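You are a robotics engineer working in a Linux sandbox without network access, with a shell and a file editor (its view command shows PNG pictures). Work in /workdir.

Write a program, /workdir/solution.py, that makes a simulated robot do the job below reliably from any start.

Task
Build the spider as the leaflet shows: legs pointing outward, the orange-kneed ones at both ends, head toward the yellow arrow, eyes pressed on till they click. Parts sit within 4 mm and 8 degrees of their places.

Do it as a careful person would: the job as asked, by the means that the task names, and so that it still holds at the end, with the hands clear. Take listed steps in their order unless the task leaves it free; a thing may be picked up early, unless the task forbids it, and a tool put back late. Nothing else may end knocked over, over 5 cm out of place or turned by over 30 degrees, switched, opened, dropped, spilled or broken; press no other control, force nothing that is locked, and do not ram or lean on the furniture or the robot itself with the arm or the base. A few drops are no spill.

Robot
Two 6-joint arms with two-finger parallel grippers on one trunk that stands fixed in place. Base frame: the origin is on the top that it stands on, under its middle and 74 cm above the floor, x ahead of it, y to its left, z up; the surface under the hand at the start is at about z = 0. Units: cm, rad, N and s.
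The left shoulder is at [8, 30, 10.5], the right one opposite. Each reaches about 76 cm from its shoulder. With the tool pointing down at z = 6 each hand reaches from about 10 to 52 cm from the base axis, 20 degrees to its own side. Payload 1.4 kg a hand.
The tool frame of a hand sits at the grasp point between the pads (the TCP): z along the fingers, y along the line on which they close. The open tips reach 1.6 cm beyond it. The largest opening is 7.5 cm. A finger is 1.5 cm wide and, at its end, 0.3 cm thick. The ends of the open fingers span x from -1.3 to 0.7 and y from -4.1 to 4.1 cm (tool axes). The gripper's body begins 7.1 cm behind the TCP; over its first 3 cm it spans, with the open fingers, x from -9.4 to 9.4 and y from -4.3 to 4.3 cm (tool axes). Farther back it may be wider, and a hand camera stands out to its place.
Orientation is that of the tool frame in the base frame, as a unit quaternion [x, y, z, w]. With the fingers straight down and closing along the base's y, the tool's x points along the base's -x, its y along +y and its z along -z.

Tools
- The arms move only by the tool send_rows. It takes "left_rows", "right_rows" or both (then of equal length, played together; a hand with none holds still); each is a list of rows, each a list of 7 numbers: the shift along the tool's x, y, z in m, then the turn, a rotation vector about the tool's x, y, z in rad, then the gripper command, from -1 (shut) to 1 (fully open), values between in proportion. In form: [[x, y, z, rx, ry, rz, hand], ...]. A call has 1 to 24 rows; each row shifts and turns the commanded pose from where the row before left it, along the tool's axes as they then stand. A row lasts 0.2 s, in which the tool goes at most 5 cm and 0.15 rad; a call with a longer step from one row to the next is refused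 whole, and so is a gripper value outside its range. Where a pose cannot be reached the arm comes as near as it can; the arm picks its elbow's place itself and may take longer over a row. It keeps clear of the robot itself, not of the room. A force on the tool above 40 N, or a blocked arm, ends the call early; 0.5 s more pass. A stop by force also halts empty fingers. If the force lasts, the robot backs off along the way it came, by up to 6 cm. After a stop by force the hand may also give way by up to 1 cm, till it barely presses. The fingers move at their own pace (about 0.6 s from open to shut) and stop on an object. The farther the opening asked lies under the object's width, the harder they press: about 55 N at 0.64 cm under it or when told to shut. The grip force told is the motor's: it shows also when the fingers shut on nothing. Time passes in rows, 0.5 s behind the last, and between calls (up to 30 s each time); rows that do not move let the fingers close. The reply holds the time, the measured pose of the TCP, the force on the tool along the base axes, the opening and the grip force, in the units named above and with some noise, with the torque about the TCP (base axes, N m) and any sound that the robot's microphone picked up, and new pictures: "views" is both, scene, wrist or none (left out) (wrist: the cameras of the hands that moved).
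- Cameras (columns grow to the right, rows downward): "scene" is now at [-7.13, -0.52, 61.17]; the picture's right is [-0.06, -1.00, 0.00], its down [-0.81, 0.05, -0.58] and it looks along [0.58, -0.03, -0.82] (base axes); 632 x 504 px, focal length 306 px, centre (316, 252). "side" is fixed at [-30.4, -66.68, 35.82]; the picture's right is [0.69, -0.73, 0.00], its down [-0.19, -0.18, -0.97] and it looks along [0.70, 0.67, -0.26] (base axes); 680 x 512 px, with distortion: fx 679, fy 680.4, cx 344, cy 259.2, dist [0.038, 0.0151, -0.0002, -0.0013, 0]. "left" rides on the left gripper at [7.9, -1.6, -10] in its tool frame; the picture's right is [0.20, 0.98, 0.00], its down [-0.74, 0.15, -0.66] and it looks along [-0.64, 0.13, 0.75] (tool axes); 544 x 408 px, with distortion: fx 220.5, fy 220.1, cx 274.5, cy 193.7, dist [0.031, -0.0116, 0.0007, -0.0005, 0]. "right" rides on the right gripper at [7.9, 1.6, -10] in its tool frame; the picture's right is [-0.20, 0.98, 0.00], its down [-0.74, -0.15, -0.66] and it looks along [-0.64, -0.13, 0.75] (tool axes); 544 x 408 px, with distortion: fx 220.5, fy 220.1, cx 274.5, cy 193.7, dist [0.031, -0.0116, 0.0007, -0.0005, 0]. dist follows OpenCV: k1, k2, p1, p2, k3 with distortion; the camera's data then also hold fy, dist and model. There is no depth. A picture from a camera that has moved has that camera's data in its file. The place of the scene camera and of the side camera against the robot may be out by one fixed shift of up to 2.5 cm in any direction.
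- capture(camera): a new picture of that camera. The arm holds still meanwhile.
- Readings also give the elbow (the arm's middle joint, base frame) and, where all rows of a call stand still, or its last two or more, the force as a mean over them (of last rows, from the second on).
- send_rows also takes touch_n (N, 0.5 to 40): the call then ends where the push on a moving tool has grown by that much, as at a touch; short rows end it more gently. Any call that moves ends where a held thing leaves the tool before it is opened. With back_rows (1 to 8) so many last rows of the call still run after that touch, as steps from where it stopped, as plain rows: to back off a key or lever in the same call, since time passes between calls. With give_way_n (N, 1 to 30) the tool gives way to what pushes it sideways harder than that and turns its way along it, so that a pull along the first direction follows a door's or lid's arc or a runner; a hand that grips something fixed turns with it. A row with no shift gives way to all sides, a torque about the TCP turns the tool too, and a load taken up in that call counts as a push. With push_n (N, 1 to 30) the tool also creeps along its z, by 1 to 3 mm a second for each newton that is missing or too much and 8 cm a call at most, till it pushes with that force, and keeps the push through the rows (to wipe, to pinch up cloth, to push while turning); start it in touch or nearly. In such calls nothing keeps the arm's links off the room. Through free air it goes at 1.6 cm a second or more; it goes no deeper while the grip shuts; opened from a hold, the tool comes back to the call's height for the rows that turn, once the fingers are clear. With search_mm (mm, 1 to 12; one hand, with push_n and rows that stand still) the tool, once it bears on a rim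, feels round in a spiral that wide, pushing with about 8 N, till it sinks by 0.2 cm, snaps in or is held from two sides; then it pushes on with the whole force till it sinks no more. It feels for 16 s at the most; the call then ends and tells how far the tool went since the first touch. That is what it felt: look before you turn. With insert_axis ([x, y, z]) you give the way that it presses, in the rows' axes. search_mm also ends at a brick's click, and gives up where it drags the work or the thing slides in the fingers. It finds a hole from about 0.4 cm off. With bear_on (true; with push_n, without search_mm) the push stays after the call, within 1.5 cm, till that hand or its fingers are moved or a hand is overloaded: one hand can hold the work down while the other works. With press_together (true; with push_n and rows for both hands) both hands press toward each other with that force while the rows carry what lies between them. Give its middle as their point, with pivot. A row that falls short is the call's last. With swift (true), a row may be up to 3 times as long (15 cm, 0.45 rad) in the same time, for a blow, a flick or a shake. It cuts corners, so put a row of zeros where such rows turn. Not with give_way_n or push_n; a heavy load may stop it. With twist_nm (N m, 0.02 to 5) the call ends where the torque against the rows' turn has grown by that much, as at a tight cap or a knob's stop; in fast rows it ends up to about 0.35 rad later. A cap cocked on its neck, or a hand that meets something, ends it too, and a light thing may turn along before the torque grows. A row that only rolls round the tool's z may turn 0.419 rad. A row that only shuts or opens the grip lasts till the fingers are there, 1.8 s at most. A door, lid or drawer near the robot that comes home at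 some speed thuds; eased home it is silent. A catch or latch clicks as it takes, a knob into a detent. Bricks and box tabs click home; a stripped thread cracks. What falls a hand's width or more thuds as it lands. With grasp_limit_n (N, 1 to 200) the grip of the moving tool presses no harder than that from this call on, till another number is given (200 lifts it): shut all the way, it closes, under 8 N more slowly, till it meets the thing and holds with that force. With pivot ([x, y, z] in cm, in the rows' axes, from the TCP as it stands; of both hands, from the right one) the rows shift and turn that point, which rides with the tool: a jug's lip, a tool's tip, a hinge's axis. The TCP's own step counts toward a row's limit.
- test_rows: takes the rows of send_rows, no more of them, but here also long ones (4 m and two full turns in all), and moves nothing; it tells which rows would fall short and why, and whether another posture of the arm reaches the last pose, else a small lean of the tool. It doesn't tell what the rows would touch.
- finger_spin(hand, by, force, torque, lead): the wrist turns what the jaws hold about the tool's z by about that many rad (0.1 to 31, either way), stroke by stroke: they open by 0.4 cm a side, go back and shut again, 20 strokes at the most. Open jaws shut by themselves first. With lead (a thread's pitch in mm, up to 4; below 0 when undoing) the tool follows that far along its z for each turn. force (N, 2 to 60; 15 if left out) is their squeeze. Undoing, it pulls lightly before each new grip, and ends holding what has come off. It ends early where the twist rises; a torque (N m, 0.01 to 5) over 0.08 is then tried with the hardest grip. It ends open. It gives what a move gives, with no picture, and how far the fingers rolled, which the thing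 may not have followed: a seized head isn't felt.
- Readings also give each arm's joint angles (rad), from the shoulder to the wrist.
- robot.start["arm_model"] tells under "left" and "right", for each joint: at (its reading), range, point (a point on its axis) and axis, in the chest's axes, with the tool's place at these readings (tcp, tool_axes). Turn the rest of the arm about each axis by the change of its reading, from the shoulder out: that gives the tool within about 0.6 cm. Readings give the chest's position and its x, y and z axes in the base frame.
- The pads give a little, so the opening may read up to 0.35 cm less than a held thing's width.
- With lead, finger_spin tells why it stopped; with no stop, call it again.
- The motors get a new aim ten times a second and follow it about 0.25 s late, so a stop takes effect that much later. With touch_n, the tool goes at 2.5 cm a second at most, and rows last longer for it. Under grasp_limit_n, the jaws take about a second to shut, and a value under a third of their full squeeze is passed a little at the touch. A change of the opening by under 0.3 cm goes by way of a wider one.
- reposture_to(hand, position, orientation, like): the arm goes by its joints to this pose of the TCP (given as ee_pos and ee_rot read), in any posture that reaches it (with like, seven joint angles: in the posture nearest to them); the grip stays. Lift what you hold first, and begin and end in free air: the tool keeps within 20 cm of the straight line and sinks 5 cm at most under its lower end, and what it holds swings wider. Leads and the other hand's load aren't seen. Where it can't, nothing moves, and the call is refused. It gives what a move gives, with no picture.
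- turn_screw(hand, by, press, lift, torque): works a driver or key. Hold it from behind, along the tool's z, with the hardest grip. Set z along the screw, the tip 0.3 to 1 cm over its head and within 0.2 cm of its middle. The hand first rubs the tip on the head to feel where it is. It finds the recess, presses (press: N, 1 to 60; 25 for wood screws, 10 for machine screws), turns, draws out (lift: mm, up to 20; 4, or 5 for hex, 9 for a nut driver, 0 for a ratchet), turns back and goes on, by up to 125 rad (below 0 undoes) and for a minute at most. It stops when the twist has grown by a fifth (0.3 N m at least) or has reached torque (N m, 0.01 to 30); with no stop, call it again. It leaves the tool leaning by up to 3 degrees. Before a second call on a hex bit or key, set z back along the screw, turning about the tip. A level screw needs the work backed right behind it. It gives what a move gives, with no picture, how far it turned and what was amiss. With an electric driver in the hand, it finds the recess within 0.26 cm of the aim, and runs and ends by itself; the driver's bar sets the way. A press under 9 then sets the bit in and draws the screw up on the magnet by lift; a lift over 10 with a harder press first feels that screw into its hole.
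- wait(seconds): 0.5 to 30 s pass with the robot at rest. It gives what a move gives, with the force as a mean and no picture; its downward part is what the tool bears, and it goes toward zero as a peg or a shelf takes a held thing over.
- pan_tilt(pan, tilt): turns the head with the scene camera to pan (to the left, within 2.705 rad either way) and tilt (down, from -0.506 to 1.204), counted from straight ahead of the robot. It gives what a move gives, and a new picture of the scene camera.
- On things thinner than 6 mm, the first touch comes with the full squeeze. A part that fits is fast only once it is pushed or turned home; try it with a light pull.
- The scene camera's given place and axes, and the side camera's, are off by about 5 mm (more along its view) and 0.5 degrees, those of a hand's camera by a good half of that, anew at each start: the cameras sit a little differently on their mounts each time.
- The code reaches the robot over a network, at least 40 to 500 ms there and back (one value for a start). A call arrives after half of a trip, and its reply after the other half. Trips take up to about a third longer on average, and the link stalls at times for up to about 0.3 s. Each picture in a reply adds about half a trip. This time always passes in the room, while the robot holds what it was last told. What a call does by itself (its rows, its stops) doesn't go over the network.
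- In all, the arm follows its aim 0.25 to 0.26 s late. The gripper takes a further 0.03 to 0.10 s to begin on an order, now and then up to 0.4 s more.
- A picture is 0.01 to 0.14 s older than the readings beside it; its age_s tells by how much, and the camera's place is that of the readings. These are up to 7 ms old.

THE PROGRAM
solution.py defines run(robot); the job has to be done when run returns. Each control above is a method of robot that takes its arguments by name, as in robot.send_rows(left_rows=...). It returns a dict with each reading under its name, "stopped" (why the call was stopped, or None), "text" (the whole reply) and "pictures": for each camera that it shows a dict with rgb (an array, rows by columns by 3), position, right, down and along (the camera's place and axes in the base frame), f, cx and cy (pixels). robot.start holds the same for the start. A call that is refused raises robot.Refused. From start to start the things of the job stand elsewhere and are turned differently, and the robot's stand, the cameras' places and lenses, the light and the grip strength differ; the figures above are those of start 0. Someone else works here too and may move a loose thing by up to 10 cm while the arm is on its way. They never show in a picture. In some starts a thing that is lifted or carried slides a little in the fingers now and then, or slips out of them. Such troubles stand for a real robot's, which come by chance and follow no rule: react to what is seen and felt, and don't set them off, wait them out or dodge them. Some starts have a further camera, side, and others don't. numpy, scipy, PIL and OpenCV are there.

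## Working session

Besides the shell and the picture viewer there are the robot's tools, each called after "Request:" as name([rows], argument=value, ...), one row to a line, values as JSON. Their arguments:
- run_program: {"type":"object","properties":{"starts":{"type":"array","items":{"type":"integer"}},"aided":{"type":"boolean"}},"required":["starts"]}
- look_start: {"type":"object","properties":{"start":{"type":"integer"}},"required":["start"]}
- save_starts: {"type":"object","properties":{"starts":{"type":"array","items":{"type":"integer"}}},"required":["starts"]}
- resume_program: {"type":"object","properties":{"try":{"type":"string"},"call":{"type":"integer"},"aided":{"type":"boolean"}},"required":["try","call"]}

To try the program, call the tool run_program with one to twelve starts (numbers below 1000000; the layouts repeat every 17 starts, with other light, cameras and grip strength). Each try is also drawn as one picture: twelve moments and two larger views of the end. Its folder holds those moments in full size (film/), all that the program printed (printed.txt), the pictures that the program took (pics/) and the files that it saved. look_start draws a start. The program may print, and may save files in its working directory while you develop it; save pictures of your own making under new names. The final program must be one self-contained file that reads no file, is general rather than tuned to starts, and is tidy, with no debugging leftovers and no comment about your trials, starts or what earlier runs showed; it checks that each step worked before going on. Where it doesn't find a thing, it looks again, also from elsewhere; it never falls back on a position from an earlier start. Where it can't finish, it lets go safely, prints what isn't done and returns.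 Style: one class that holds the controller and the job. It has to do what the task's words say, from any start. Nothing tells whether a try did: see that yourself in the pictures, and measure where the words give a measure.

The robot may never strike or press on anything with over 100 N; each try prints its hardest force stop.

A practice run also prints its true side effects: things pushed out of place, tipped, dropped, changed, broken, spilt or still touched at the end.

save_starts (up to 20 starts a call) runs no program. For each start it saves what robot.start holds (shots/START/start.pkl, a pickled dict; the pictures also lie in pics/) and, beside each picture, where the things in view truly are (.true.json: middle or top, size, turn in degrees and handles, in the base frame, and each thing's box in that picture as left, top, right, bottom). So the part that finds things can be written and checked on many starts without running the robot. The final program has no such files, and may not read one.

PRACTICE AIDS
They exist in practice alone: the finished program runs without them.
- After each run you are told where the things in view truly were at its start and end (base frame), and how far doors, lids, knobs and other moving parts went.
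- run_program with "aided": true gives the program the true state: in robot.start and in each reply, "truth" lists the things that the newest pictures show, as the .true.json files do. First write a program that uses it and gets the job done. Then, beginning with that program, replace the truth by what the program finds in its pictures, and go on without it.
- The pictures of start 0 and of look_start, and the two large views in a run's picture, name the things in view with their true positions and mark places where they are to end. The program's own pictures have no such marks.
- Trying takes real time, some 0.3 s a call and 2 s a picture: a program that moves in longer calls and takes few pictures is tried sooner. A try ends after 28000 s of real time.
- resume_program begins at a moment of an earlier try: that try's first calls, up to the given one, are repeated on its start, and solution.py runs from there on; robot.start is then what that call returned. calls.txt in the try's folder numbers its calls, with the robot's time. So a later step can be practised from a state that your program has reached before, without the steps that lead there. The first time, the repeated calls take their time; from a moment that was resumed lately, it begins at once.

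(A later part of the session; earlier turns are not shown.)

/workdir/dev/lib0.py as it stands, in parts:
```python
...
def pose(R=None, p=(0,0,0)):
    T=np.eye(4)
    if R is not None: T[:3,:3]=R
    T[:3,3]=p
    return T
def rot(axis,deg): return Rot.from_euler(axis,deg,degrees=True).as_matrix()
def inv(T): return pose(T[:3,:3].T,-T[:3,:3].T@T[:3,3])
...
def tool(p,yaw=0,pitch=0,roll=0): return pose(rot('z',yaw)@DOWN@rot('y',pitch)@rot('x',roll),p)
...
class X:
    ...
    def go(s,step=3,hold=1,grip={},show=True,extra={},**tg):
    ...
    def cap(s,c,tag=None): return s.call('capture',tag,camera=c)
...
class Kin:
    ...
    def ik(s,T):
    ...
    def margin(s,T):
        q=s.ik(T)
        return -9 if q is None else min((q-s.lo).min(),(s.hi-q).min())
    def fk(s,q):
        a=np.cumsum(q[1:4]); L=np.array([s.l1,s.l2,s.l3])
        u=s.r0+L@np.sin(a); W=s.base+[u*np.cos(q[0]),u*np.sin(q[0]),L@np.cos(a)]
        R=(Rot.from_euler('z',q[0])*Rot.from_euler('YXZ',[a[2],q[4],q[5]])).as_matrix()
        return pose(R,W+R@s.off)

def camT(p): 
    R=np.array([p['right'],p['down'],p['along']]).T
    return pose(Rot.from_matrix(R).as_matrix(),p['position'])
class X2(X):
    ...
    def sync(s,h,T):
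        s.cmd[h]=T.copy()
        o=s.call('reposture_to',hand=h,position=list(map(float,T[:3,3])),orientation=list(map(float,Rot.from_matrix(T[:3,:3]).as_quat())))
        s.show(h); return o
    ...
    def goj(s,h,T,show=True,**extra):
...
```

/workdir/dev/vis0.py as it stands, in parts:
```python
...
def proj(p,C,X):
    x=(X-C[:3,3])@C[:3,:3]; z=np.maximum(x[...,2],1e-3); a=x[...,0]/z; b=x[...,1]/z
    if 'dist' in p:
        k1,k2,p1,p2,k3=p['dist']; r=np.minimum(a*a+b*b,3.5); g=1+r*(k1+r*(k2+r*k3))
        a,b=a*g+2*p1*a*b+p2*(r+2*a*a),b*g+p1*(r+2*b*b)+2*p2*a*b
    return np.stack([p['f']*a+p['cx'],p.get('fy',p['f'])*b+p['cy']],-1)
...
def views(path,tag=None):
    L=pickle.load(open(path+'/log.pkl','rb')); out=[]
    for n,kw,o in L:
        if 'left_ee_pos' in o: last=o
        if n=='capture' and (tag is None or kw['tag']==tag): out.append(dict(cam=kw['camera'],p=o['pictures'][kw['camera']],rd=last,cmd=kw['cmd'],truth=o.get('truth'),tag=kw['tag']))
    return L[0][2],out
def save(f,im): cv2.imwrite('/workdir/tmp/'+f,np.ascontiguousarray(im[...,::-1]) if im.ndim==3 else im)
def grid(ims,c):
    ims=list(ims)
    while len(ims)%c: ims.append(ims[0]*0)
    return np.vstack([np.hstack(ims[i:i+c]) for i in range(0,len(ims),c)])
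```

Request:
run_program(starts=[0,16], aided=true)

```text
start 0: the program ran to its end; ended at 377 s after 128 calls; force stops 0; side effects: none; picture: runs/004_start0/film.png
truly, at the start (base frame, cm): web board middle [34.7, 1.5, 2.6], turned -93.0 degrees; long spider leg middle [37.9, -27.8, 6.1], turned 5.0 degrees; long spider leg middle [37.6, -23.7, 6.1], turned 5.0 degrees; short spider leg middle [37.0, -32.1, 5.5], turned 5.0 degrees; short spider leg middle [35.9, -19.6, 5.5], turned 5.0 degrees; short spider leg middle [44.5, 21.9, 5.5], turned 0.0 degrees; short spider leg middle [44.4, 30.3, 5.5], turned 0.0 degrees; long spider leg middle [45.8, 26.1, 6.1], turned 0.0 degrees; long spider leg middle [45.7, 34.5, 6.1], turned 0.0 degrees; spider abdomen middle [23.8, -36.6, 3.6], turned -96.0 degrees; spider head middle [30.1, 33.9, 3.8], turned 47.0 degrees; spider eye middle [25.9, 21.4, 2.2], turned -53.0 degrees; spider eye middle [35.8, 20.2, 2.2], turned 4.0 degrees; parts stand middle [39.2, 28.2, 2.4], turned -90.0 degrees; parts stand middle [31.2, -26.3, 2.4], turned -85.0 degrees; yellow plug middle [34.9, -46.0, 0.7], turned 176.0 degrees
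truly, at the end (base frame, cm): web board middle [34.7, 1.5, 2.6], turned -93.0 degrees; long spider leg middle [37.9, -27.8, 6.1], turned 5.0 degrees; long spider leg middle [37.6, -23.7, 6.1], turned 5.0 degrees; short spider leg middle [37.0, -32.1, 5.5], turned 5.0 degrees; short spider leg middle [35.9, -19.6, 5.5], turned 5.0 degrees; short spider leg middle [44.5, 21.9, 5.5], turned 0.0 degrees; short spider leg middle [44.4, 30.3, 5.5], turned 0.0 degrees; long spider leg middle [45.8, 26.1, 6.1], turned 0.0 degrees; long spider leg middle [45.7, 34.5, 6.1], turned 0.0 degrees; spider abdomen middle [23.8, -36.6, 3.6], turned -96.0 degrees; spider head middle [30.1, 33.9, 3.8], turned 47.0 degrees; spider eye middle [25.9, 21.4, 2.2], turned -53.0 degrees; spider eye middle [35.8, 20.2, 2.2], turned 4.0 degrees; parts stand middle [31.2, -26.3, 2.4], turned -85.0 degrees; parts stand middle [39.2, 28.2, 2.4], turned -90.0 degrees; yellow plug middle [34.9, -46.0, 0.7], turned 176.0 degrees
1   0.11  0.1  -0.05  0.15  0.06] std [0.49 0.24 0.68 0.09 0.14 0.22 0.16 0.09 0.12]
   2nd mean [ 0.05  0.21  0.25  0.03 -0.01 -0.07  0.1  -0.02 -0.  ] std [0.58 0.84 0.99 0.18 0.17 0.19 0.14 0.14 0.25]
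a.8n12x2 mean [-0.12  0.24 -1.06  0.07  0.13  0.05  0.01  0.15  0.09] std [0.41 0.35 0.53 0.08 0.08 0.19 0.2  0.15 0.16]
   2nd mean [ 0.23 -0.56  0.18 -0.02  0.05 -0.08 -0.06 -0.   -0.09] std [0.74 0.59 0.76 0.17 0.15 0.18 0.25 0.18 0.22]
[ 0.07 -1.68 -0.64 -0.37  0.25 -0.12 -0.08 -0.35 -0.36]
[ 0.07 -1.68 -0.54 -0.37  0.25 -0.12 -0.08 -0.35 -0.36]
[ 0.07 -1.68 -0.54 -0.37  0.25 -0.12 -0.08 -0.35 -0.36]
0.15 [-0.2   0.25 -0.06 -0.08 -0.18 -0.25] [2.2, -1.3, 0.8] [-0.01, -0.01, 0.0]
0.30 [0.15 0.31 0.17 0.32 0.22 0.33] [0.2, -1.1, 1.2] [0.06, 0.01, 0.04]
0.45 [0.2  0.25 0.57 0.32 0.22 0.44] [0.8, -1.1, 1.3] [0.02, 0.02, 0.02]
0.60 [0.55 0.54 0.68 0.61 0.51 0.44] [-3.9, 1.9, -1.0] [0.0, -0.07, 0.04]
0.75 [0.6  0.54 0.74 0.49 0.51 0.56] [0.6, 0.1, 1.0] [0.0, -0.01, 0.02]
0.90 [0.83 0.82 0.74 0.84 0.85 0.56] [0.6, -1.1, 1.5] [0.03, 0.01, -0.03]
1.05 [0.95 1.22 0.97 1.01 1.31 1.07] [-0.8, -0.7, -0.8] [0.04, -0.01, 0.02]
1.20 [1.23 1.22 1.08 1.01 1.43 1.13] [-0.1, -0.6, 0.7] [-0.02, -0.01, 0.0]
1.05 [1.01 1.22 1.08 1.01 1.31 1.13] [-2.4, 1.1, -2.4] [-0.02, -0.06, -0.04]
0.90 [1.01 1.22 0.97 1.01 1.26 1.07] [-2.9, 1.4, -1.7] [-0.03, -0.03, 0.02]
0.75 [0.95 1.22 0.45 1.12 1.14 1.07] [3.5, -0.4, 1.2] [-0.04, 0.05, -0.07]
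0.60 [0.72 1.22 0.45 0.9  0.91 0.73] [-2.4, 2.5, -1.3] [-0.03, 0.03, -0.09]
0.45 [0.6  0.82 0.68 0.49 0.91 0.73] [1.4, -0.1, 0.2] [0.01, 0.01, -0.02]
0.30 [0.32 0.82 0.28 0.61 0.51 0.56] [-0.1, 1.3, -0.9] [0.0, 0.07, -0.04]
0.15 [ 0.32  0.65 -0.06  0.21  0.63  0.56] [-0.9, 0.6, -2.2] [-0.07, -0.04, -0.01]
0.00 [ 0.03  0.65 -0.46  0.21  0.34 -0.07] [4.1, -1.5, 0.3] [0.01, 0.05, -0.01]
-0.15 [ 0.03  0.65 -0.52  0.21  0.34 -0.07] [0.1, -0.3, -0.7] [-0.01, -0.03, -0.05]
-0.30 [-0.08  0.14 -0.23 -0.31  0.34 -0.13] [-4.7, 2.6, -2.8] [-0.06, -0.01, -0.05]
-0.45 [-0.37 -0.09 -0.35 -0.31 -0.06 -0.13] [-2.4, 2.9, -3.0] [-0.06, -0.02, -0.1]
-0.60 [-0.37 -0.09 -0.87 -0.19 -0.29 -0.53] [5.4, -3.4, 1.2] [-0.01, 0.14, -0.08]
-0.75 [-0.6  -0.38 -0.75 -0.88 -0.18 -0.53] [1.8, -0.4, 0.9] [0.01, 0.03, -0.03]
-0.90 [-0.66 -0.38 -1.04 -0.59 -0.29 -0.76] [-1.2, 1.7, -2.3] [-0.05, -0.06, -0.05]
-1.05 [-1.06 -0.49 -1.04 -1.   -0.69 -0.76] [-1.1, 0.6, -1.2] [0.0, 0.01, -0.01]
-1.20 [-1.   -0.95 -1.15 -1.4  -0.69 -1.16] [1.4, -0.5, 0.7] [0.0, 0.06, 0.0]
273.07417249679565

start 16: the program ran to its end; ended at 373 s after 128 calls; force stops 0; side effects: none; picture: runs/004_start16/film.png
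truly, at the start (base frame, cm): web board middle [35.3, -0.4, 2.6], turned -87.0 degrees; long spider leg middle [39.5, -32.0, 6.1], turned -6.0 degrees; long spider leg middle [40.0, -27.7, 6.1], turned -8.0 degrees; short spider leg middle [37.6, -35.8, 5.5], turned -6.0 degrees; short spider leg middle [39.0, -23.3, 5.5], turned -6.0 degrees; short spider leg middle [44.8, 20.6, 5.5], turned 2.0 degrees; short spider leg middle [44.5, 29.0, 5.5], turned 2.0 degrees; long spider leg middle [46.0, 24.9, 6.1], turned 2.0 degrees; long spider leg middle [45.7, 33.3, 6.1], turned 2.0 degrees; spider abdomen middle [25.7, -23.3, 4.8], turned -74.0 degrees; spider head middle [21.0, 33.0, 2.6], turned -116.0 degrees; spider eye middle [21.5, 19.0, 1.0], turned -25.0 degrees; spider eye middle [20.6, 22.2, 0.8], turned -9.0 degrees; parts stand middle [39.4, 26.8, 2.4], turned -88.0 degrees; parts stand middle [33.2, -29.0, 2.4], turned -96.0 degrees; yellow plug middle [34.9, -46.0, 0.7], turned 176.0 degrees
truly, at the end (base frame, cm): web board middle [35.3, -0.4, 2.6], turned -87.0 degrees; long spider leg middle [39.5, -32.0, 6.1], turned -6.0 degrees; long spider leg middle [40.0, -27.7, 6.1], turned -8.0 degrees; short spider leg middle [37.6, -35.8, 5.5], turned -6.0 degrees; short spider leg middle [39.0, -23.3, 5.5], turned -6.0 degrees; short spider leg middle [44.8, 20.6, 5.5], turned 2.0 degrees; short spider leg middle [44.5, 29.0, 5.5], turned 2.0 degrees; long spider leg middle [46.0, 24.9, 6.1], turned 2.0 degrees; long spider leg middle [45.7, 33.3, 6.1], turned 2.0 degrees; spider abdomen middle [25.7, -23.3, 4.8], turned -74.0 degrees; spider head middle [21.0, 33.0, 2.6], turned -116.0 degrees; spider eye middle [21.5, 19.0, 1.0], turned -25.0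 degrees; spider eye middle [20.6, 22.2, 0.8], turned -9.0 degrees; parts stand middle [33.2, -29.0, 2.4], turned -96.0 degrees; parts stand middle [39.4, 26.8, 2.4], turned -88.0 degrees; yellow plug middle [34.9, -46.0, 0.7], turned 176.0 degrees
 0.15  0.17 -0.08  0.04  0.14  0.16] std [0.36 0.49 0.42 0.06 0.08 0.16 0.14 0.11 0.08]
   2nd mean [-0.03  0.14  0.21  0.06 -0.07  0.07 -0.05  0.06 -0.02] std [0.53 0.29 0.27 0.09 0.14 0.19 0.17 0.17 0.22]
a.8n12x2 mean [-0.47 -0.16 -0.34  0.01  0.1  -0.06  0.07  0.13  0.02] std [0.54 0.53 0.54 0.11 0.07 0.18 0.22 0.15 0.17]
   2nd mean [ 0.17 -0.2   0.08  0.03  0.08 -0.09  0.01  0.01  0.07] std [0.36 0.67 0.62 0.14 0.15 0.21 0.27 0.15 0.19]
[ 0.17 -0.48 -0.64  0.02  0.27 -0.23  0.07  0.05 -0.08]
[ 0.17 -0.48 -0.64  0.02  0.27 -0.12  0.07  0.05 -0.08]
[ 0.17 -0.48 -0.64  0.02  0.27 -0.12  0.07  0.05 -0.13]
0.15 [ 0.14  0.27 -0.12  0.3   0.22 -0.08] [2.3, -3.0, 2.9] [0.02, 0.02, 0.07]
0.30 [ 0.02  0.27  0.17  0.07  0.34 -0.08] [1.2, 0.3, 0.3] [0.03, -0.01, 0.01]
0.45 [0.2  0.33 0.28 0.3  0.45 0.15] [0.0, -1.3, 2.5] [0.08, 0.03, 0.08]
0.60 [0.43 0.67 0.45 0.81 0.62 0.32] [-1.4, 0.0, -0.9] [-0.01, -0.04, 0.06]
0.75 [0.43 0.67 0.86 0.59 0.62 0.32] [3.4, -2.4, 2.4] [0.08, 0.02, 0.02]
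0.90 [0.71 0.67 0.86 0.7  0.74 0.44] [-1.1, -0.5, 1.2] [0.05, -0.02, 0.04]
1.05 [0.94 0.67 1.26 0.7  1.14 0.72] [-2.6, 1.2, -1.9] [0.03, -0.09, -0.01]
1.20 [1.   1.13 1.14 1.1  1.14 0.84] [4.5, -4.0, 1.4] [0.05, 0.07, 0.05]
1.05 [0.83 1.13 1.26 0.7  1.02 0.84] [6.4, -4.3, 1.3] [0.01, 0.09, 0.02]
0.90 [0.94 1.13 1.14 0.81 1.14 0.84] [-0.9, -0.4, -1.2] [0.04, -0.02, -0.01]
0.75 [0.83 1.13 0.97 0.7  1.14 0.72] [-1.7, 1.3, -3.1] [0.01, -0.05, 0.02]
0.60 [0.6  0.96 0.86 0.3  0.91 0.67] [0.7, 0.3, -0.4] [-0.01, -0.02, -0.02]
0.45 [0.54 0.96 0.57 0.59 0.91 0.67] [-1.5, 1.4, -2.3] [-0.05, 0.0, -0.04]
0.30 [0.54 0.67 0.57 0.07 0.74 0.67] [1.4, -0.1, -0.2] [0.01, 0.0, -0.04]
0.15 [ 0.31  0.67 -0.12  0.3   0.51  0.67] [5.9, -2.9, 2.6] [0.02, 0.06, 0.01]
0.00 [ 0.14  0.67 -0.12  0.18  0.22  0.15] [-1.3, 1.9, -2.2] [-0.03, 0.0, -0.03]
-0.15 [ 0.02  0.04  0.05 -0.33  0.22  0.15] [-4.7, 2.5, -2.2] [-0.02, -0.06, 0.05]
-0.30 [-0.2   0.04 -0.52  0.01  0.05  0.15] [-1.8, 0.2, -1.7] [-0.03, 0.0, -0.02]
-0.45 [-0.38 -0.25 -0.35 -0.39 -0.18 -0.36] [5.9, -3.6, 2.0] [-0.02, 0.09, 0.04]
-0.60 [-0.49 -0.13 -0.86 -0.1  -0.18 -0.48] [-2.1, 2.4, -2.3] [0.0, 0.05, -0.04]
-0.75 [-0.66 -0.48 -0.75 -0.79 -0.29 -0.48] [1.9, -0.7, 1.0] [0.02, 0.0, -0.04]
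-0.90 [-0.78 -0.36 -0.92 -0.73 -0.35 -0.48] [0.5, 0.8, -0.1] [-0.03, -0.01, -0.03]
-1.05 [-0.89 -0.76 -0.75 -1.31 -0.58 -0.94] [0.3, 0.0, -1.2] [-0.04, 0.04, -0.06]
-1.20 [-1.06 -1.05 -0.86 -1.71 -0.75 -0.94] [4.6, -2.3, 2.1] [0.02, 0.04, -0.01]
264.9235804080963
```

```bash
cd /workdir; for d in $(ls -d runs/* | tail -2); do head -12 $d/printed.txt | cut -c1-250; ls -l --time-style=full-iso $d/solution.py $d/log.pkl; done
```

```text
t4.2 left cmd [33. 30. 24.] err [ 0.12 -0.04  0.08] [ 0.02  0.04 -0.11] F [4.6, 1.0, 5.1] op 7.51 dq [-0.1   0.37 -0.52  0.19 -0.02  0.02]
none mean [ 0.33  0.66  0.86  0.16 -0.15 -0.01  0.05  0.09 -0.03] std [1.11 1.55 1.55 0.28 0.44 0.49 0.45 0.25 0.3 ]
a1n12 mean [-0.17  0.16 -0.88  0.03  0.09 -0.02  0.08  0.04 -0.04] std [0.42 0.32 0.45 0.06 0.12 0.09 0.11 0.1  0.11]
   2nd mean [-0.23  0.01  0.04 -0.02 -0.1   0.1  -0.07 -0.04  0.  ] std [0.27 0.49 0.53 0.07 0.1  0.17 0.17 0.12 0.14]
a1n22 mean [-0.43  0.37 -0.64  0.03 -0.02  0.14 -0.   -0.   -0.04] std [0.55 0.33 0.3  0.06 0.1  0.14 0.09 0.1  0.11]
   2nd mean [-0.   -0.03 -0.25  0.03  0.04 -0.06  0.03  0.06  0.02] std [0.69 0.52 0.22 0.06 0.15 0.17 0.12 0.09 0.15]
a2n22 mean [ 0.03  0.31 -1.11  0.1   0.11  0.1  -0.05  0.15  0.06] std [0.49 0.24 0.68 0.09 0.14 0.22 0.16 0.09 0.12]
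   2nd mean [ 0.05  0.21  0.25  0.03 -0.01 -0.07  0.1  -0.02 -0.  ] std [0.58 0.84 0.99 0.18 0.17 0.19 0.14 0.14 0.25]
a.8n12x2 mean [-0.12  0.24 -1.06  0.07  0.13  0.05  0.01  0.15  0.09] std [0.41 0.35 0.53 0.08 0.08 0.19 0.2  0.15 0.16]
   2nd mean [ 0.23 -0.56  0.18 -0.02  0.05 -0.08 -0.06 -0.   -0.09] std [0.74 0.59 0.76 0.17 0.15 0.18 0.25 0.18 0.22]
[ 0.07 -1.68 -0.64 -0.37  0.25 -0.12 -0.08 -0.35 -0.36]
[ 0.07 -1.68 -0.54 -0.37  0.25 -0.12 -0.08 -0.35 -0.36]
-rw-r--r-- 1 agent agent 4010633 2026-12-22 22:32:13.466314954 +0000 runs/004_start0/log.pkl
-rw-r--r-- 1 agent agent    7788 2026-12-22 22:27:39.486256420 +0000 runs/004_start0/solution.py
t4.2 left cmd [33. 30. 24.] err [ 0.23 -0.07  0.05] [-0.14  0.04  0.09] F [1.5, 0.0, 3.2] op 7.5 dq [-0.08  0.56 -0.61  0.09  0.05 -0.21]
none mean [ 0.15  0.98 -0.59  0.13 -0.11  0.24 -0.16 -0.    0.05] std [1.35 1.22 1.03 0.23 0.39 0.35 0.2  0.22 0.22]
a1n12 mean [-0.35  0.6  -0.61  0.05  0.03  0.06  0.07  0.04  0.07] std [0.18 0.3  0.2  0.05 0.1  0.12 0.09 0.05 0.08]
   2nd mean [ 0.21 -0.27  0.29  0.03  0.01 -0.1   0.01 -0.    0.01] std [0.69 0.51 0.22 0.11 0.16 0.24 0.23 0.09 0.07]
a1n22 mean [-0.12  0.37 -0.34  0.06  0.08 -0.06  0.1   0.05  0.02] std [0.26 0.44 0.45 0.11 0.12 0.13 0.18 0.12 0.12]
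   2nd mean [ 0.08 -0.1   0.09  0.02  0.03 -0.06  0.01  0.04  0.05] std [0.4  0.39 0.4  0.1  0.11 0.16 0.15 0.13 0.14]
a2n22 mean [ 0.51  0.27 -0.65  0.15  0.17 -0.08  0.04  0.14  0.16] std [0.36 0.49 0.42 0.06 0.08 0.16 0.14 0.11 0.08]
   2nd mean [-0.03  0.14  0.21  0.06 -0.07  0.07 -0.05  0.06 -0.02] std [0.53 0.29 0.27 0.09 0.14 0.19 0.17 0.17 0.22]
a.8n12x2 mean [-0.47 -0.16 -0.34  0.01  0.1  -0.06  0.07  0.13  0.02] std [0.54 0.53 0.54 0.11 0.07 0.18 0.22 0.15 0.17]
   2nd mean [ 0.17 -0.2   0.08  0.03  0.08 -0.09  0.01  0.01  0.07] std [0.36 0.67 0.62 0.14 0.15 0.21 0.27 0.15 0.19]
[ 0.17 -0.48 -0.64  0.02  0.27 -0.23  0.07  0.05 -0.08]
[ 0.17 -0.48 -0.64  0.02  0.27 -0.12  0.07  0.05 -0.08]
-rw-r--r-- 1 agent agent 4010025 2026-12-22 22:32:05.878555365 +0000 runs/004_start16/log.pkl
-rw-r--r-- 1 agent agent    7788 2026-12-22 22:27:40.093383375 +0000 runs/004_start16/solution.py
```

```bash
cd /workdir
cat > dev/x3.py <<'E'

def dpose(x): return pose(Rot.from_rotvec(x[3:6]).as_matrix(),x[:3])
HS=np.array([[0,s*3.9,1,.8] for s in(1,-1)]+[[-.6,s*4.3,-2,1.6] for s in(1,-1)]+[[-2.5,s*4.8,-5.5,3.2] for s in(1,-1)]+[[-7,s*3,-8,3.2] for s in(1,-1)]+[[-3,0,-9,4],[-4.4,0,-14,4],[-4.4,0,-20,5],[8.5,0,-11,3],[3,0,-12,2]],float)
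def hs(T): return HS[:,:3]@T[:3,:3].T+T[:3,3]
def viewpose(x,h,tg,d,az,el,rng,zmin=lambda P:12,other=None,up=(.2,.55),n=400):
    c=np.array(tg)+d*np.array([np.cos(np.radians(el))*np.cos(np.radians(az)),np.cos(np.radians(el))*np.sin(np.radians(az)),np.sin(np.radians(el))])
    z=(tg-c)/d; a=np.cross(z,[0.01,0,1]);a/=np.linalg.norm(a); R0=np.c_[a,np.cross(z,a),z]; best=None
    q0=x.k[h].ik(x.cmd[h])
    for i in range(n):
        C=pose(R0@rot('z',rng.uniform(0,360))@rot('x',-np.degrees(rng.uniform(*up)))@rot('y',rng.uniform(-25,25)),c); T=C@inv(x.mount[h])
        if x.k[h].margin(T)<.06: continue
        P=hs(T)
        if (P[:,2]-HS[:,3]<zmin(P)).any() or (P[:,0]+HS[:,3]>54).any() or (P[:,0]-HS[:,3]<13).any(): continue
        if other is not None and (np.linalg.norm(P[:,None]-other[None,:,:3],axis=2)-HS[:,3:]-other[:,3]<1.5).any(): continue
        s=np.abs(x.k[h].ik(T)-q0).sum()
        if best is None or s<best[0]: best=(s,T)
    return best and best[1]
def pathok(x,h,T,zmin,other=None):
    k=x.k[h];a=k.ik(x.cmd[h]);b=k.ik(T)
    for t in np.linspace(0,1,30):
        P=hs(k.fk(a+(b-a)*t))
        if (P[:,2]-HS[:,3]<zmin(P)-.5).any() or (P[:,0]+HS[:,3]>56).any() or (P[:,0]-HS[:,3]<12).any(): return False
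        if other is not None and (np.linalg.norm(P[:,None]-other[None,:,:3],axis=2)-HS[:,3:]-other[:,3]<1).any(): return False
    return True
def zmap(truth):
    def f(P):
        z=np.full(len(P),3.)
        for t in truth:
            u=(P[:,:2]-t['centre'][:2])@rot('z',t['yaw'])[:2,:2]; z=np.where((np.abs(u)<np.array(t['size'][:2])/2+HS[:,3:]+1.5).all(1),np.maximum(z,t['foot_top_z'][1]+1.5),z)
        return np.where((P[:,0]>38)&(P[:,1]<-34),np.maximum(z,12),z)
    return f
def lift(x):
    x.go(left=tool([39.7,29.6,14]),right=tool([39.7,-29.6,14]),show=False)
    x.go(left=tool([36,30,24],0,-25),right=tool([36,-30,24],0,-25),show=False)
    for h,sg in(('left',1),('right',-1)): x.sync(h,tool([33,30*sg,24],0,-25))
def calib(x,h,N=6):
    sg=1 if h=='left' else -1; n=0; rng=np.random.default_rng(3)
    while n<N:
        p=np.array([rng.uniform(22,44),sg*rng.uniform(-6,22),rng.uniform(15,22)])
        T=tool(p,sg*rng.uniform(-150,70),rng.uniform(-35,25),rng.uniform(-30,30))
        if x.k[h].margin(T)<.08: continue
        c=inv(T@x.mount[h])@[35,0,3,1]
        if c[2]<5 or abs(c[0]/c[2])>.6 or not -.6<c[1]/c[2]<-.2: continue
        x.goj(h,T,show=False); x.cap(h,'board'); n+=1
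    x.goj(h,tool([33,30*sg,24],0,-25),show=False)
def orbit(x,h,tg,tag,d,zm,rng,views,**kw):
    sg=1 if h=='left' else -1; n=0
    for az,el in views:
        T=viewpose(x,h,np.array(tg,float),d,az,el,rng,zm,**kw)
        if T is None: continue
        if not pathok(x,h,T,zm,kw.get('other')):
            P=tool([33,30*sg,24],0,-25)
            if not pathok(x,h,P,zm,kw.get('other')): continue
            x.goj(h,P,show=False)
            if not pathok(x,h,T,zm,kw.get('other')): continue
        x.goj(h,T,show=False); x.cap(h,tag); n+=1
    print(tag,n)
E
cat > dev/e4.py <<'E'
def main(x):
    rng=np.random.default_rng(1); tr=x.r.start['truth']; zm=zmap(tr); lift(x)
    get=lambda n:[t for t in tr if t['name']==n]
    first=get('spider head')[0]['yaw']==47
    ring=[(az,el) for az in range(0,360,45) for el in(35,62)]
    def home(h):
        T=x.cmd[h].copy(); T[2,3]+=4
        if x.k[h].margin(T)>0: x.goj(h,T,show=False)
        x.goj(h,tool([33,30 if h=='left' else -30,24],0,-25),show=False)
    if first:
        for g,T in((1,tool([36,4,12],-45,-20)),(1,tool([34,4,12],45,0,-20)),(-.5,tool([34,4,12],-135,0,20))):
            x.grip['left']=g
            if x.k['left'].margin(T)<0: print('no'); continue
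            x.goj('left',T); x.cap('left','own')
            orbit(x,'right',(T@[0,0,-5,1])[:3],'hand',24,zm,rng,[(az,el) for az in(-150,-125,-100,-75,-50) for el in(5,30)],other=np.c_[hs(T),HS[:,3]],up=(.35,.5))
            home('right')
        x.grip['left']=1; home('left')
        orbit(x,'left',get('spider head')[0]['centre'],'head',13,zm,rng,ring)
        orbit(x,'left',get('spider eye')[0]['centre'],'eye',12,zm,rng,ring[::3]); home('left')
        orbit(x,'right',get('spider abdomen')[0]['centre'],'abdomen',15,zm,rng,ring)
        orbit(x,'right',[36,-23,6],'legs',18,zm,rng,ring)
    elif get('spider abdomen')[0]['tilt']:
        calib(x,'right'); orbit(x,'right',get('spider abdomen')[0]['centre'],'abdomen',15,zm,rng,ring)
    else:
        calib(x,'left')
        for t in get('spider head')+get('spider eye'):
            if t['tilt']: orbit(x,'left',t['centre'],t['name'][7:],13,zm,rng,ring)
E
cat dev/base.py dev/kin.py dev/x2.py dev/x3.py > dev/lib0.py; cat dev/lib0.py dev/e4.py > solution.py
```

```text
(no output)
```

Request:
run_program(starts=[0,7,12,16], aided=true)

```text
start 0: the program ran to its end; ended at 161 s after 82 calls; force stops 0; side effects: none; picture: runs/005_start0/film.png
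truly, at the start (base frame, cm): web board middle [34.7, 1.5, 2.6], turned -93.0 degrees; long spider leg middle [37.9, -27.8, 6.1], turned 5.0 degrees; long spider leg middle [37.6, -23.7, 6.1], turned 5.0 degrees; short spider leg middle [37.0, -32.1, 5.5], turned 5.0 degrees; short spider leg middle [35.9, -19.6, 5.5], turned 5.0 degrees; short spider leg middle [44.5, 21.9, 5.5], turned 0.0 degrees; short spider leg middle [44.4, 30.3, 5.5], turned 0.0 degrees; long spider leg middle [45.8, 26.1, 6.1], turned 0.0 degrees; long spider leg middle [45.7, 34.5, 6.1], turned 0.0 degrees; spider abdomen middle [23.8, -36.6, 3.6], turned -96.0 degrees; spider head middle [30.1, 33.9, 3.8], turned 47.0 degrees; spider eye middle [25.9, 21.4, 2.2], turned -53.0 degrees; spider eye middle [35.8, 20.2, 2.2], turned 4.0 degrees; parts stand middle [39.2, 28.2, 2.4], turned -90.0 degrees; parts stand middle [31.2, -26.3, 2.4], turned -85.0 degrees; yellow plug middle [34.9, -46.0, 0.7], turned 176.0 degrees
truly, at the end (base frame, cm): web board middle [34.7, 1.5, 2.6], turned -93.0 degrees; long spider leg middle [37.9, -27.8, 6.1], turned 5.0 degrees; long spider leg middle [37.6, -23.7, 6.1], turned 5.0 degrees; short spider leg middle [37.0, -32.1, 5.5], turned 5.0 degrees; short spider leg middle [35.9, -19.6, 5.5], turned 5.0 degrees; short spider leg middle [44.5, 21.9, 5.5], turned 0.0 degrees; short spider leg middle [44.4, 30.3, 5.5], turned 0.0 degrees; long spider leg middle [45.8, 26.1, 6.1], turned 0.0 degrees; long spider leg middle [45.7, 34.5, 6.1], turned 0.0 degrees; spider abdomen middle [23.8, -36.6, 3.6], turned -96.0 degrees; spider head middle [30.1, 33.9, 3.8], turned 47.0 degrees; spider eye middle [25.9, 21.4, 2.2], turned -53.0 degrees; spider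 eye middle [35.8, 20.2, 2.2], turned 4.0 degrees; parts stand middle [31.2, -26.3, 2.4], turned -85.0 degrees; parts stand middle [39.2, 28.2, 2.4], turned -90.0 degrees; yellow plug middle [34.9, -46.0, 0.7], turned 176.0 degrees
t4.2 left cmd [33. 30. 24.] err [ 0.19 -0.02  0.13] [ 0.02 -0.29 -0.11] F [4.4, 0.7, 4.6] op 7.51 dq [-0.05  0.24 -0.45 -0.09  0.    0.07]
t5.2 right cmd [ 33. -30.  24.] err [ 0.06 -0.08 -0.01] [ 0.11 -0.07  0.02] F [3.5, -0.5, 4.4] op 7.51 dq [-0.27  0.05  0.01 -0.12 -0.23 -0.22]
t8.0 left cmd [36.  4. 12.] err [-0.12  0.23  0.18] [-0.06  0.1   0.23] F [-0.9, 1.0, 0.1] op 7.51 dq [ 0.19 -0.51  0.26  0.28  0.09 -0.08]
right hand out of reach, approached as far as the arm can row 9 (row 9: the arm would meet the other arm; short by 2.8 cm and 0.07 rad)
hand 8
no
no
head 5
eye 0
abdomen 3
legs 11

start 7: the program ran to its end; ended at 52 s after 31 calls; force stops 0; side effects: none; picture: runs/005_start7/film.png
truly, at the start (base frame, cm): web board middle [38.2, -1.2, 2.6], turned -89.0 degrees; long spider leg middle [46.0, -30.8, 6.1], turned 8.0 degrees; long spider leg middle [45.4, -26.6, 6.1], turned 8.0 degrees; short spider leg middle [45.2, -35.1, 5.5], turned 8.0 degrees; short spider leg middle [43.5, -22.6, 5.5], turned 8.0 degrees; short spider leg middle [42.5, 21.9, 5.5], turned 0.0 degrees; short spider leg middle [42.5, 30.3, 5.5], turned 0.0 degrees; long spider leg middle [43.8, 26.1, 6.1], turned 0.0 degrees; long spider leg middle [43.8, 34.5, 6.1], turned 0.0 degrees; spider abdomen middle [26.0, -35.7, 4.8], turned -94.0 degrees; spider head middle [26.2, 43.1, 2.1], turned -96.0 degrees; spider eye middle [28.3, 17.1, 1.0], turned -54.0 degrees; spider eye middle [41.8, 17.5, 1.0], turned -169.0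 degrees; parts stand middle [37.3, 28.2, 2.4], turned -90.0 degrees; parts stand middle [39.2, -29.6, 2.4], turned -82.0 degrees; yellow plug middle [34.9, -46.0, 0.7], turned 176.0 degrees
truly, at the end (base frame, cm): web board middle [38.2, -1.2, 2.6], turned -89.0 degrees; long spider leg middle [46.0, -30.8, 6.1], turned 8.0 degrees; long spider leg middle [45.4, -26.6, 6.1], turned 8.0 degrees; short spider leg middle [45.2, -35.1, 5.5], turned 8.0 degrees; short spider leg middle [43.5, -22.6, 5.5], turned 8.0 degrees; short spider leg middle [42.5, 21.9, 5.5], turned 0.0 degrees; short spider leg middle [42.5, 30.3, 5.5], turned 0.0 degrees; long spider leg middle [43.8, 26.1, 6.1], turned 0.0 degrees; long spider leg middle [43.8, 34.5, 6.1], turned 0.0 degrees; spider abdomen middle [26.0, -35.7, 4.8], turned -94.0 degrees; spider head middle [26.2, 43.1, 2.1], turned -96.0 degrees; spider eye middle [28.3, 17.1, 1.0], turned -54.0 degrees; spider eye middle [41.8, 17.5, 1.0], turned -169.0 degrees; parts stand middle [37.3, 28.2, 2.4], turned -90.0 degrees; parts stand middle [39.2, -29.6, 2.4], turned -82.0 degrees; yellow plug middle [34.9, -46.0, 0.7], turned 176.0 degrees
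truly, parts that move: brown prop box lid flap turns from 90 (shut) to 0 (open) degrees: 0 at the start, 0 to 0 on the way, 0 at the end
t3.7 left cmd [33. 30. 24.] err [ 0.21 -0.03  0.06] [-0.11 -0.41 -0.02] F [3.1, 1.0, 3.2] op 7.51 dq [ 0.01  0.1  -0.13 -0.38  0.12 -0.02]
t4.6 right cmd [ 33. -30.  24.] err [0.18 0.01 0.14] [ 0.14 -0.29 -0.09] F [2.5, 0.8, 1.3] op 7.51 dq [-0.06  0.23 -0.46 -0.06 -0.11  0.08]
head 4
eye 0

start 12: the program ran to its end; ended at 20 s after 17 calls; force stops 0; side effects: none; picture: runs/005_start12/film.png
truly, at the start (base frame, cm): web board middle [36.7, 1.9, 2.6], turned -87.0 degrees; long spider leg middle [44.8, -31.7, 6.1], turned -3.0 degrees; long spider leg middle [45.0, -27.5, 6.1], turned -3.0 degrees; short spider leg middle [43.2, -35.8, 5.5], turned -3.0 degrees; short spider leg middle [43.9, -23.3, 5.5], turned -3.0 degrees; short spider leg middle [43.4, 21.6, 5.5], turned -1.0 degrees; short spider leg middle [43.5, 30.0, 5.5], turned -1.0 degrees; long spider leg middle [44.8, 25.8, 6.1], turned -1.0 degrees; long spider leg middle [44.9, 34.2, 6.1], turned -1.0 degrees; spider abdomen middle [17.7, -31.6, 3.6], turned 142.0 degrees; spider head middle [21.9, 28.7, 3.8], turned -79.0 degrees; spider eye middle [29.0, 21.1, 2.2], turned 163.0 degrees; spider eye middle [34.9, 26.5, 2.2], turned -7.0 degrees; parts stand middle [38.2, 28.0, 2.4], turned -91.0 degrees; parts stand middle [38.3, -29.2, 2.4], turned -93.0 degrees; yellow plug middle [34.9, -46.0, 0.7], turned 176.0 degrees
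truly, at the end (base frame, cm): web board middle [36.7, 1.9, 2.6], turned -87.0 degrees; long spider leg middle [44.8, -31.7, 6.1], turned -3.0 degrees; long spider leg middle [45.0, -27.5, 6.1], turned -3.0 degrees; short spider leg middle [43.2, -35.8, 5.5], turned -3.0 degrees; short spider leg middle [43.9, -23.3, 5.5], turned -3.0 degrees; short spider leg middle [43.4, 21.6, 5.5], turned -1.0 degrees; short spider leg middle [43.5, 30.0, 5.5], turned -1.0 degrees; long spider leg middle [44.8, 25.8, 6.1], turned -1.0 degrees; long spider leg middle [44.9, 34.2, 6.1], turned -1.0 degrees; spider abdomen middle [17.7, -31.6, 3.6], turned 142.0 degrees; spider head middle [21.9, 28.7, 3.8], turned -79.0 degrees; spider eye middle [29.0, 21.1, 2.2], turned 163.0 degrees; spider eye middle [34.9, 26.5, 2.2], turned -7.0 degrees; parts stand middle [38.3, -29.2, 2.4], turned -93.0 degrees; parts stand middle [38.2, 28.0, 2.4], turned -91.0 degrees; yellow plug middle [34.9, -46.0, 0.7], turned 176.0 degrees
t3.7 left cmd [33. 30. 24.] err [0.04 0.05 0.09] [-0.14 -0.07  0.09] F [1.9, -0.8, 2.8] op 7.5 dq [ 0.2   0.11 -0.3   0.12  0.17  0.05]
t4.5 right cmd [ 33. -30.  24.] err [0.12 0.07 0.03] [-0.14  0.04  0.09] F [1.8, 0.5, 3.6] op 7.5 dq [ 0.25  0.32 -0.35  0.08  0.19  0.09]
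abdomen 0

start 16: the program ran to its end; ended at 30 s after 17 calls; force stops 0; side effects: none; picture: runs/005_start16/film.png
truly, at the start (base frame, cm): web board middle [35.3, -0.4, 2.6], turned -87.0 degrees; long spider leg middle [39.5, -32.0, 6.1], turned -6.0 degrees; long spider leg middle [40.0, -27.7, 6.1], turned -8.0 degrees; short spider leg middle [37.6, -35.8, 5.5], turned -6.0 degrees; short spider leg middle [39.0, -23.3, 5.5], turned -6.0 degrees; short spider leg middle [44.8, 20.6, 5.5], turned 2.0 degrees; short spider leg middle [44.5, 29.0, 5.5], turned 2.0 degrees; long spider leg middle [46.0, 24.9, 6.1], turned 2.0 degrees; long spider leg middle [45.7, 33.3, 6.1], turned 2.0 degrees; spider abdomen middle [25.7, -23.3, 4.8], turned -74.0 degrees; spider head middle [21.0, 33.0, 2.6], turned -116.0 degrees; spider eye middle [21.5, 19.0, 1.0], turned -25.0 degrees; spider eye middle [20.6, 22.2, 0.8], turned -9.0 degrees; parts stand middle [39.4, 26.8, 2.4], turned -88.0 degrees; parts stand middle [33.2, -29.0, 2.4], turned -96.0 degrees; yellow plug middle [34.9, -46.0, 0.7], turned 176.0 degrees
truly, at the end (base frame, cm): web board middle [35.3, -0.4, 2.6], turned -87.0 degrees; long spider leg middle [39.5, -32.0, 6.1], turned -6.0 degrees; long spider leg middle [40.0, -27.7, 6.1], turned -8.0 degrees; short spider leg middle [37.6, -35.8, 5.5], turned -6.0 degrees; short spider leg middle [39.0, -23.3, 5.5], turned -6.0 degrees; short spider leg middle [44.8, 20.6, 5.5], turned 2.0 degrees; short spider leg middle [44.5, 29.0, 5.5], turned 2.0 degrees; long spider leg middle [46.0, 24.9, 6.1], turned 2.0 degrees; long spider leg middle [45.7, 33.3, 6.1], turned 2.0 degrees; spider abdomen middle [25.7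, -23.3, 4.8], turned -74.0 degrees; spider head middle [21.0, 33.0, 2.6], turned -116.0 degrees; spider eye middle [21.5, 19.0, 1.0], turned -25.0 degrees; spider eye middle [20.6, 22.2, 0.8], turned -9.0 degrees; parts stand middle [33.2, -29.0, 2.4], turned -96.0 degrees; parts stand middle [39.4, 26.8, 2.4], turned -88.0 degrees; yellow plug middle [34.9, -46.0, 0.7], turned 176.0 degrees
t4.2 left cmd [33. 30. 24.] err [ 0.14 -0.02  0.03] [-0.22 -0.29 -0.05] F [1.4, 0.1, 3.3] op 7.5 dq [ 0.12  0.04 -0.03 -0.3   0.27  0.06]
t5.2 right cmd [ 33. -30.  24.] err [0.21 0.05 0.11] [ 0.11 -0.41  0.02] F [2.5, 0.5, 3.2] op 7.5 dq [ 0.04  0.15 -0.29 -0.27 -0.1   0.06]
eye 0
```

```bash
cd /workdir/dev; python3 - <<'E'
from vis0 import *
st,V=views('../runs/005_start0')
H=[v for v in V if v['tag']=='hand']
ims=[]
for i,v in enumerate(H):
    T=v['cmd']['left']; u=proj(v['p'],camT(v['p']),(T@[-1,0,-6,1])[:3]); print(i,u, (inv(T)@camT(v['p']))[:3,3])
    ims.append(cv2.resize(cv2.getRectSubPix(v['p']['rgb'],(300,300),(u[0],max(150,u[1]))),None,fx=1.5,fy=1.5))
save('a.png',(255*(grid(ims,4)/255)**.6).astype('u1'))
ims=[]
st7,V7=views('../runs/005_start7','head')
for s_,U in((st,[v for v in V if v['tag'] in('head','abdomen')]),(st7,V7)):
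  for v in U:
    c=[t for t in s_['truth'] if t['name']=='spider '+v['tag']][0]['centre']; u=proj(v['p'],camT(v['p']),np.array(c)); w=150 if v['tag']=='head' else 200
    ims.append(cv2.resize(cv2.getRectSubPix(v['p']['rgb'],(w,w),tuple(u)),(400,400),interpolation=cv2.INTER_CUBIC))
save('b.png',(255*(grid(ims,4)/255)**.7).astype('u1'))
E
```

```text
0 [306.09 103.36] [ -3.95 -20.97 -16.28]
1 [478.28  94.84] [ -9.45 -25.79  -4.4 ]
2 [277.66  48.94] [-12.27 -22.35 -13.81]
3 [437.1   70.13] [-18.73 -23.31  -1.78]
4 [256.18  21.78] [-20.51 -19.98 -11.25]
5 [321.55 110.88] [-26.07 -16.7    1.6 ]
6 [272.59  68.26] [-26.85 -14.11  -8.68]
7 [132.55  50.48] [-30.22  -5.88  -7.1 ]
```

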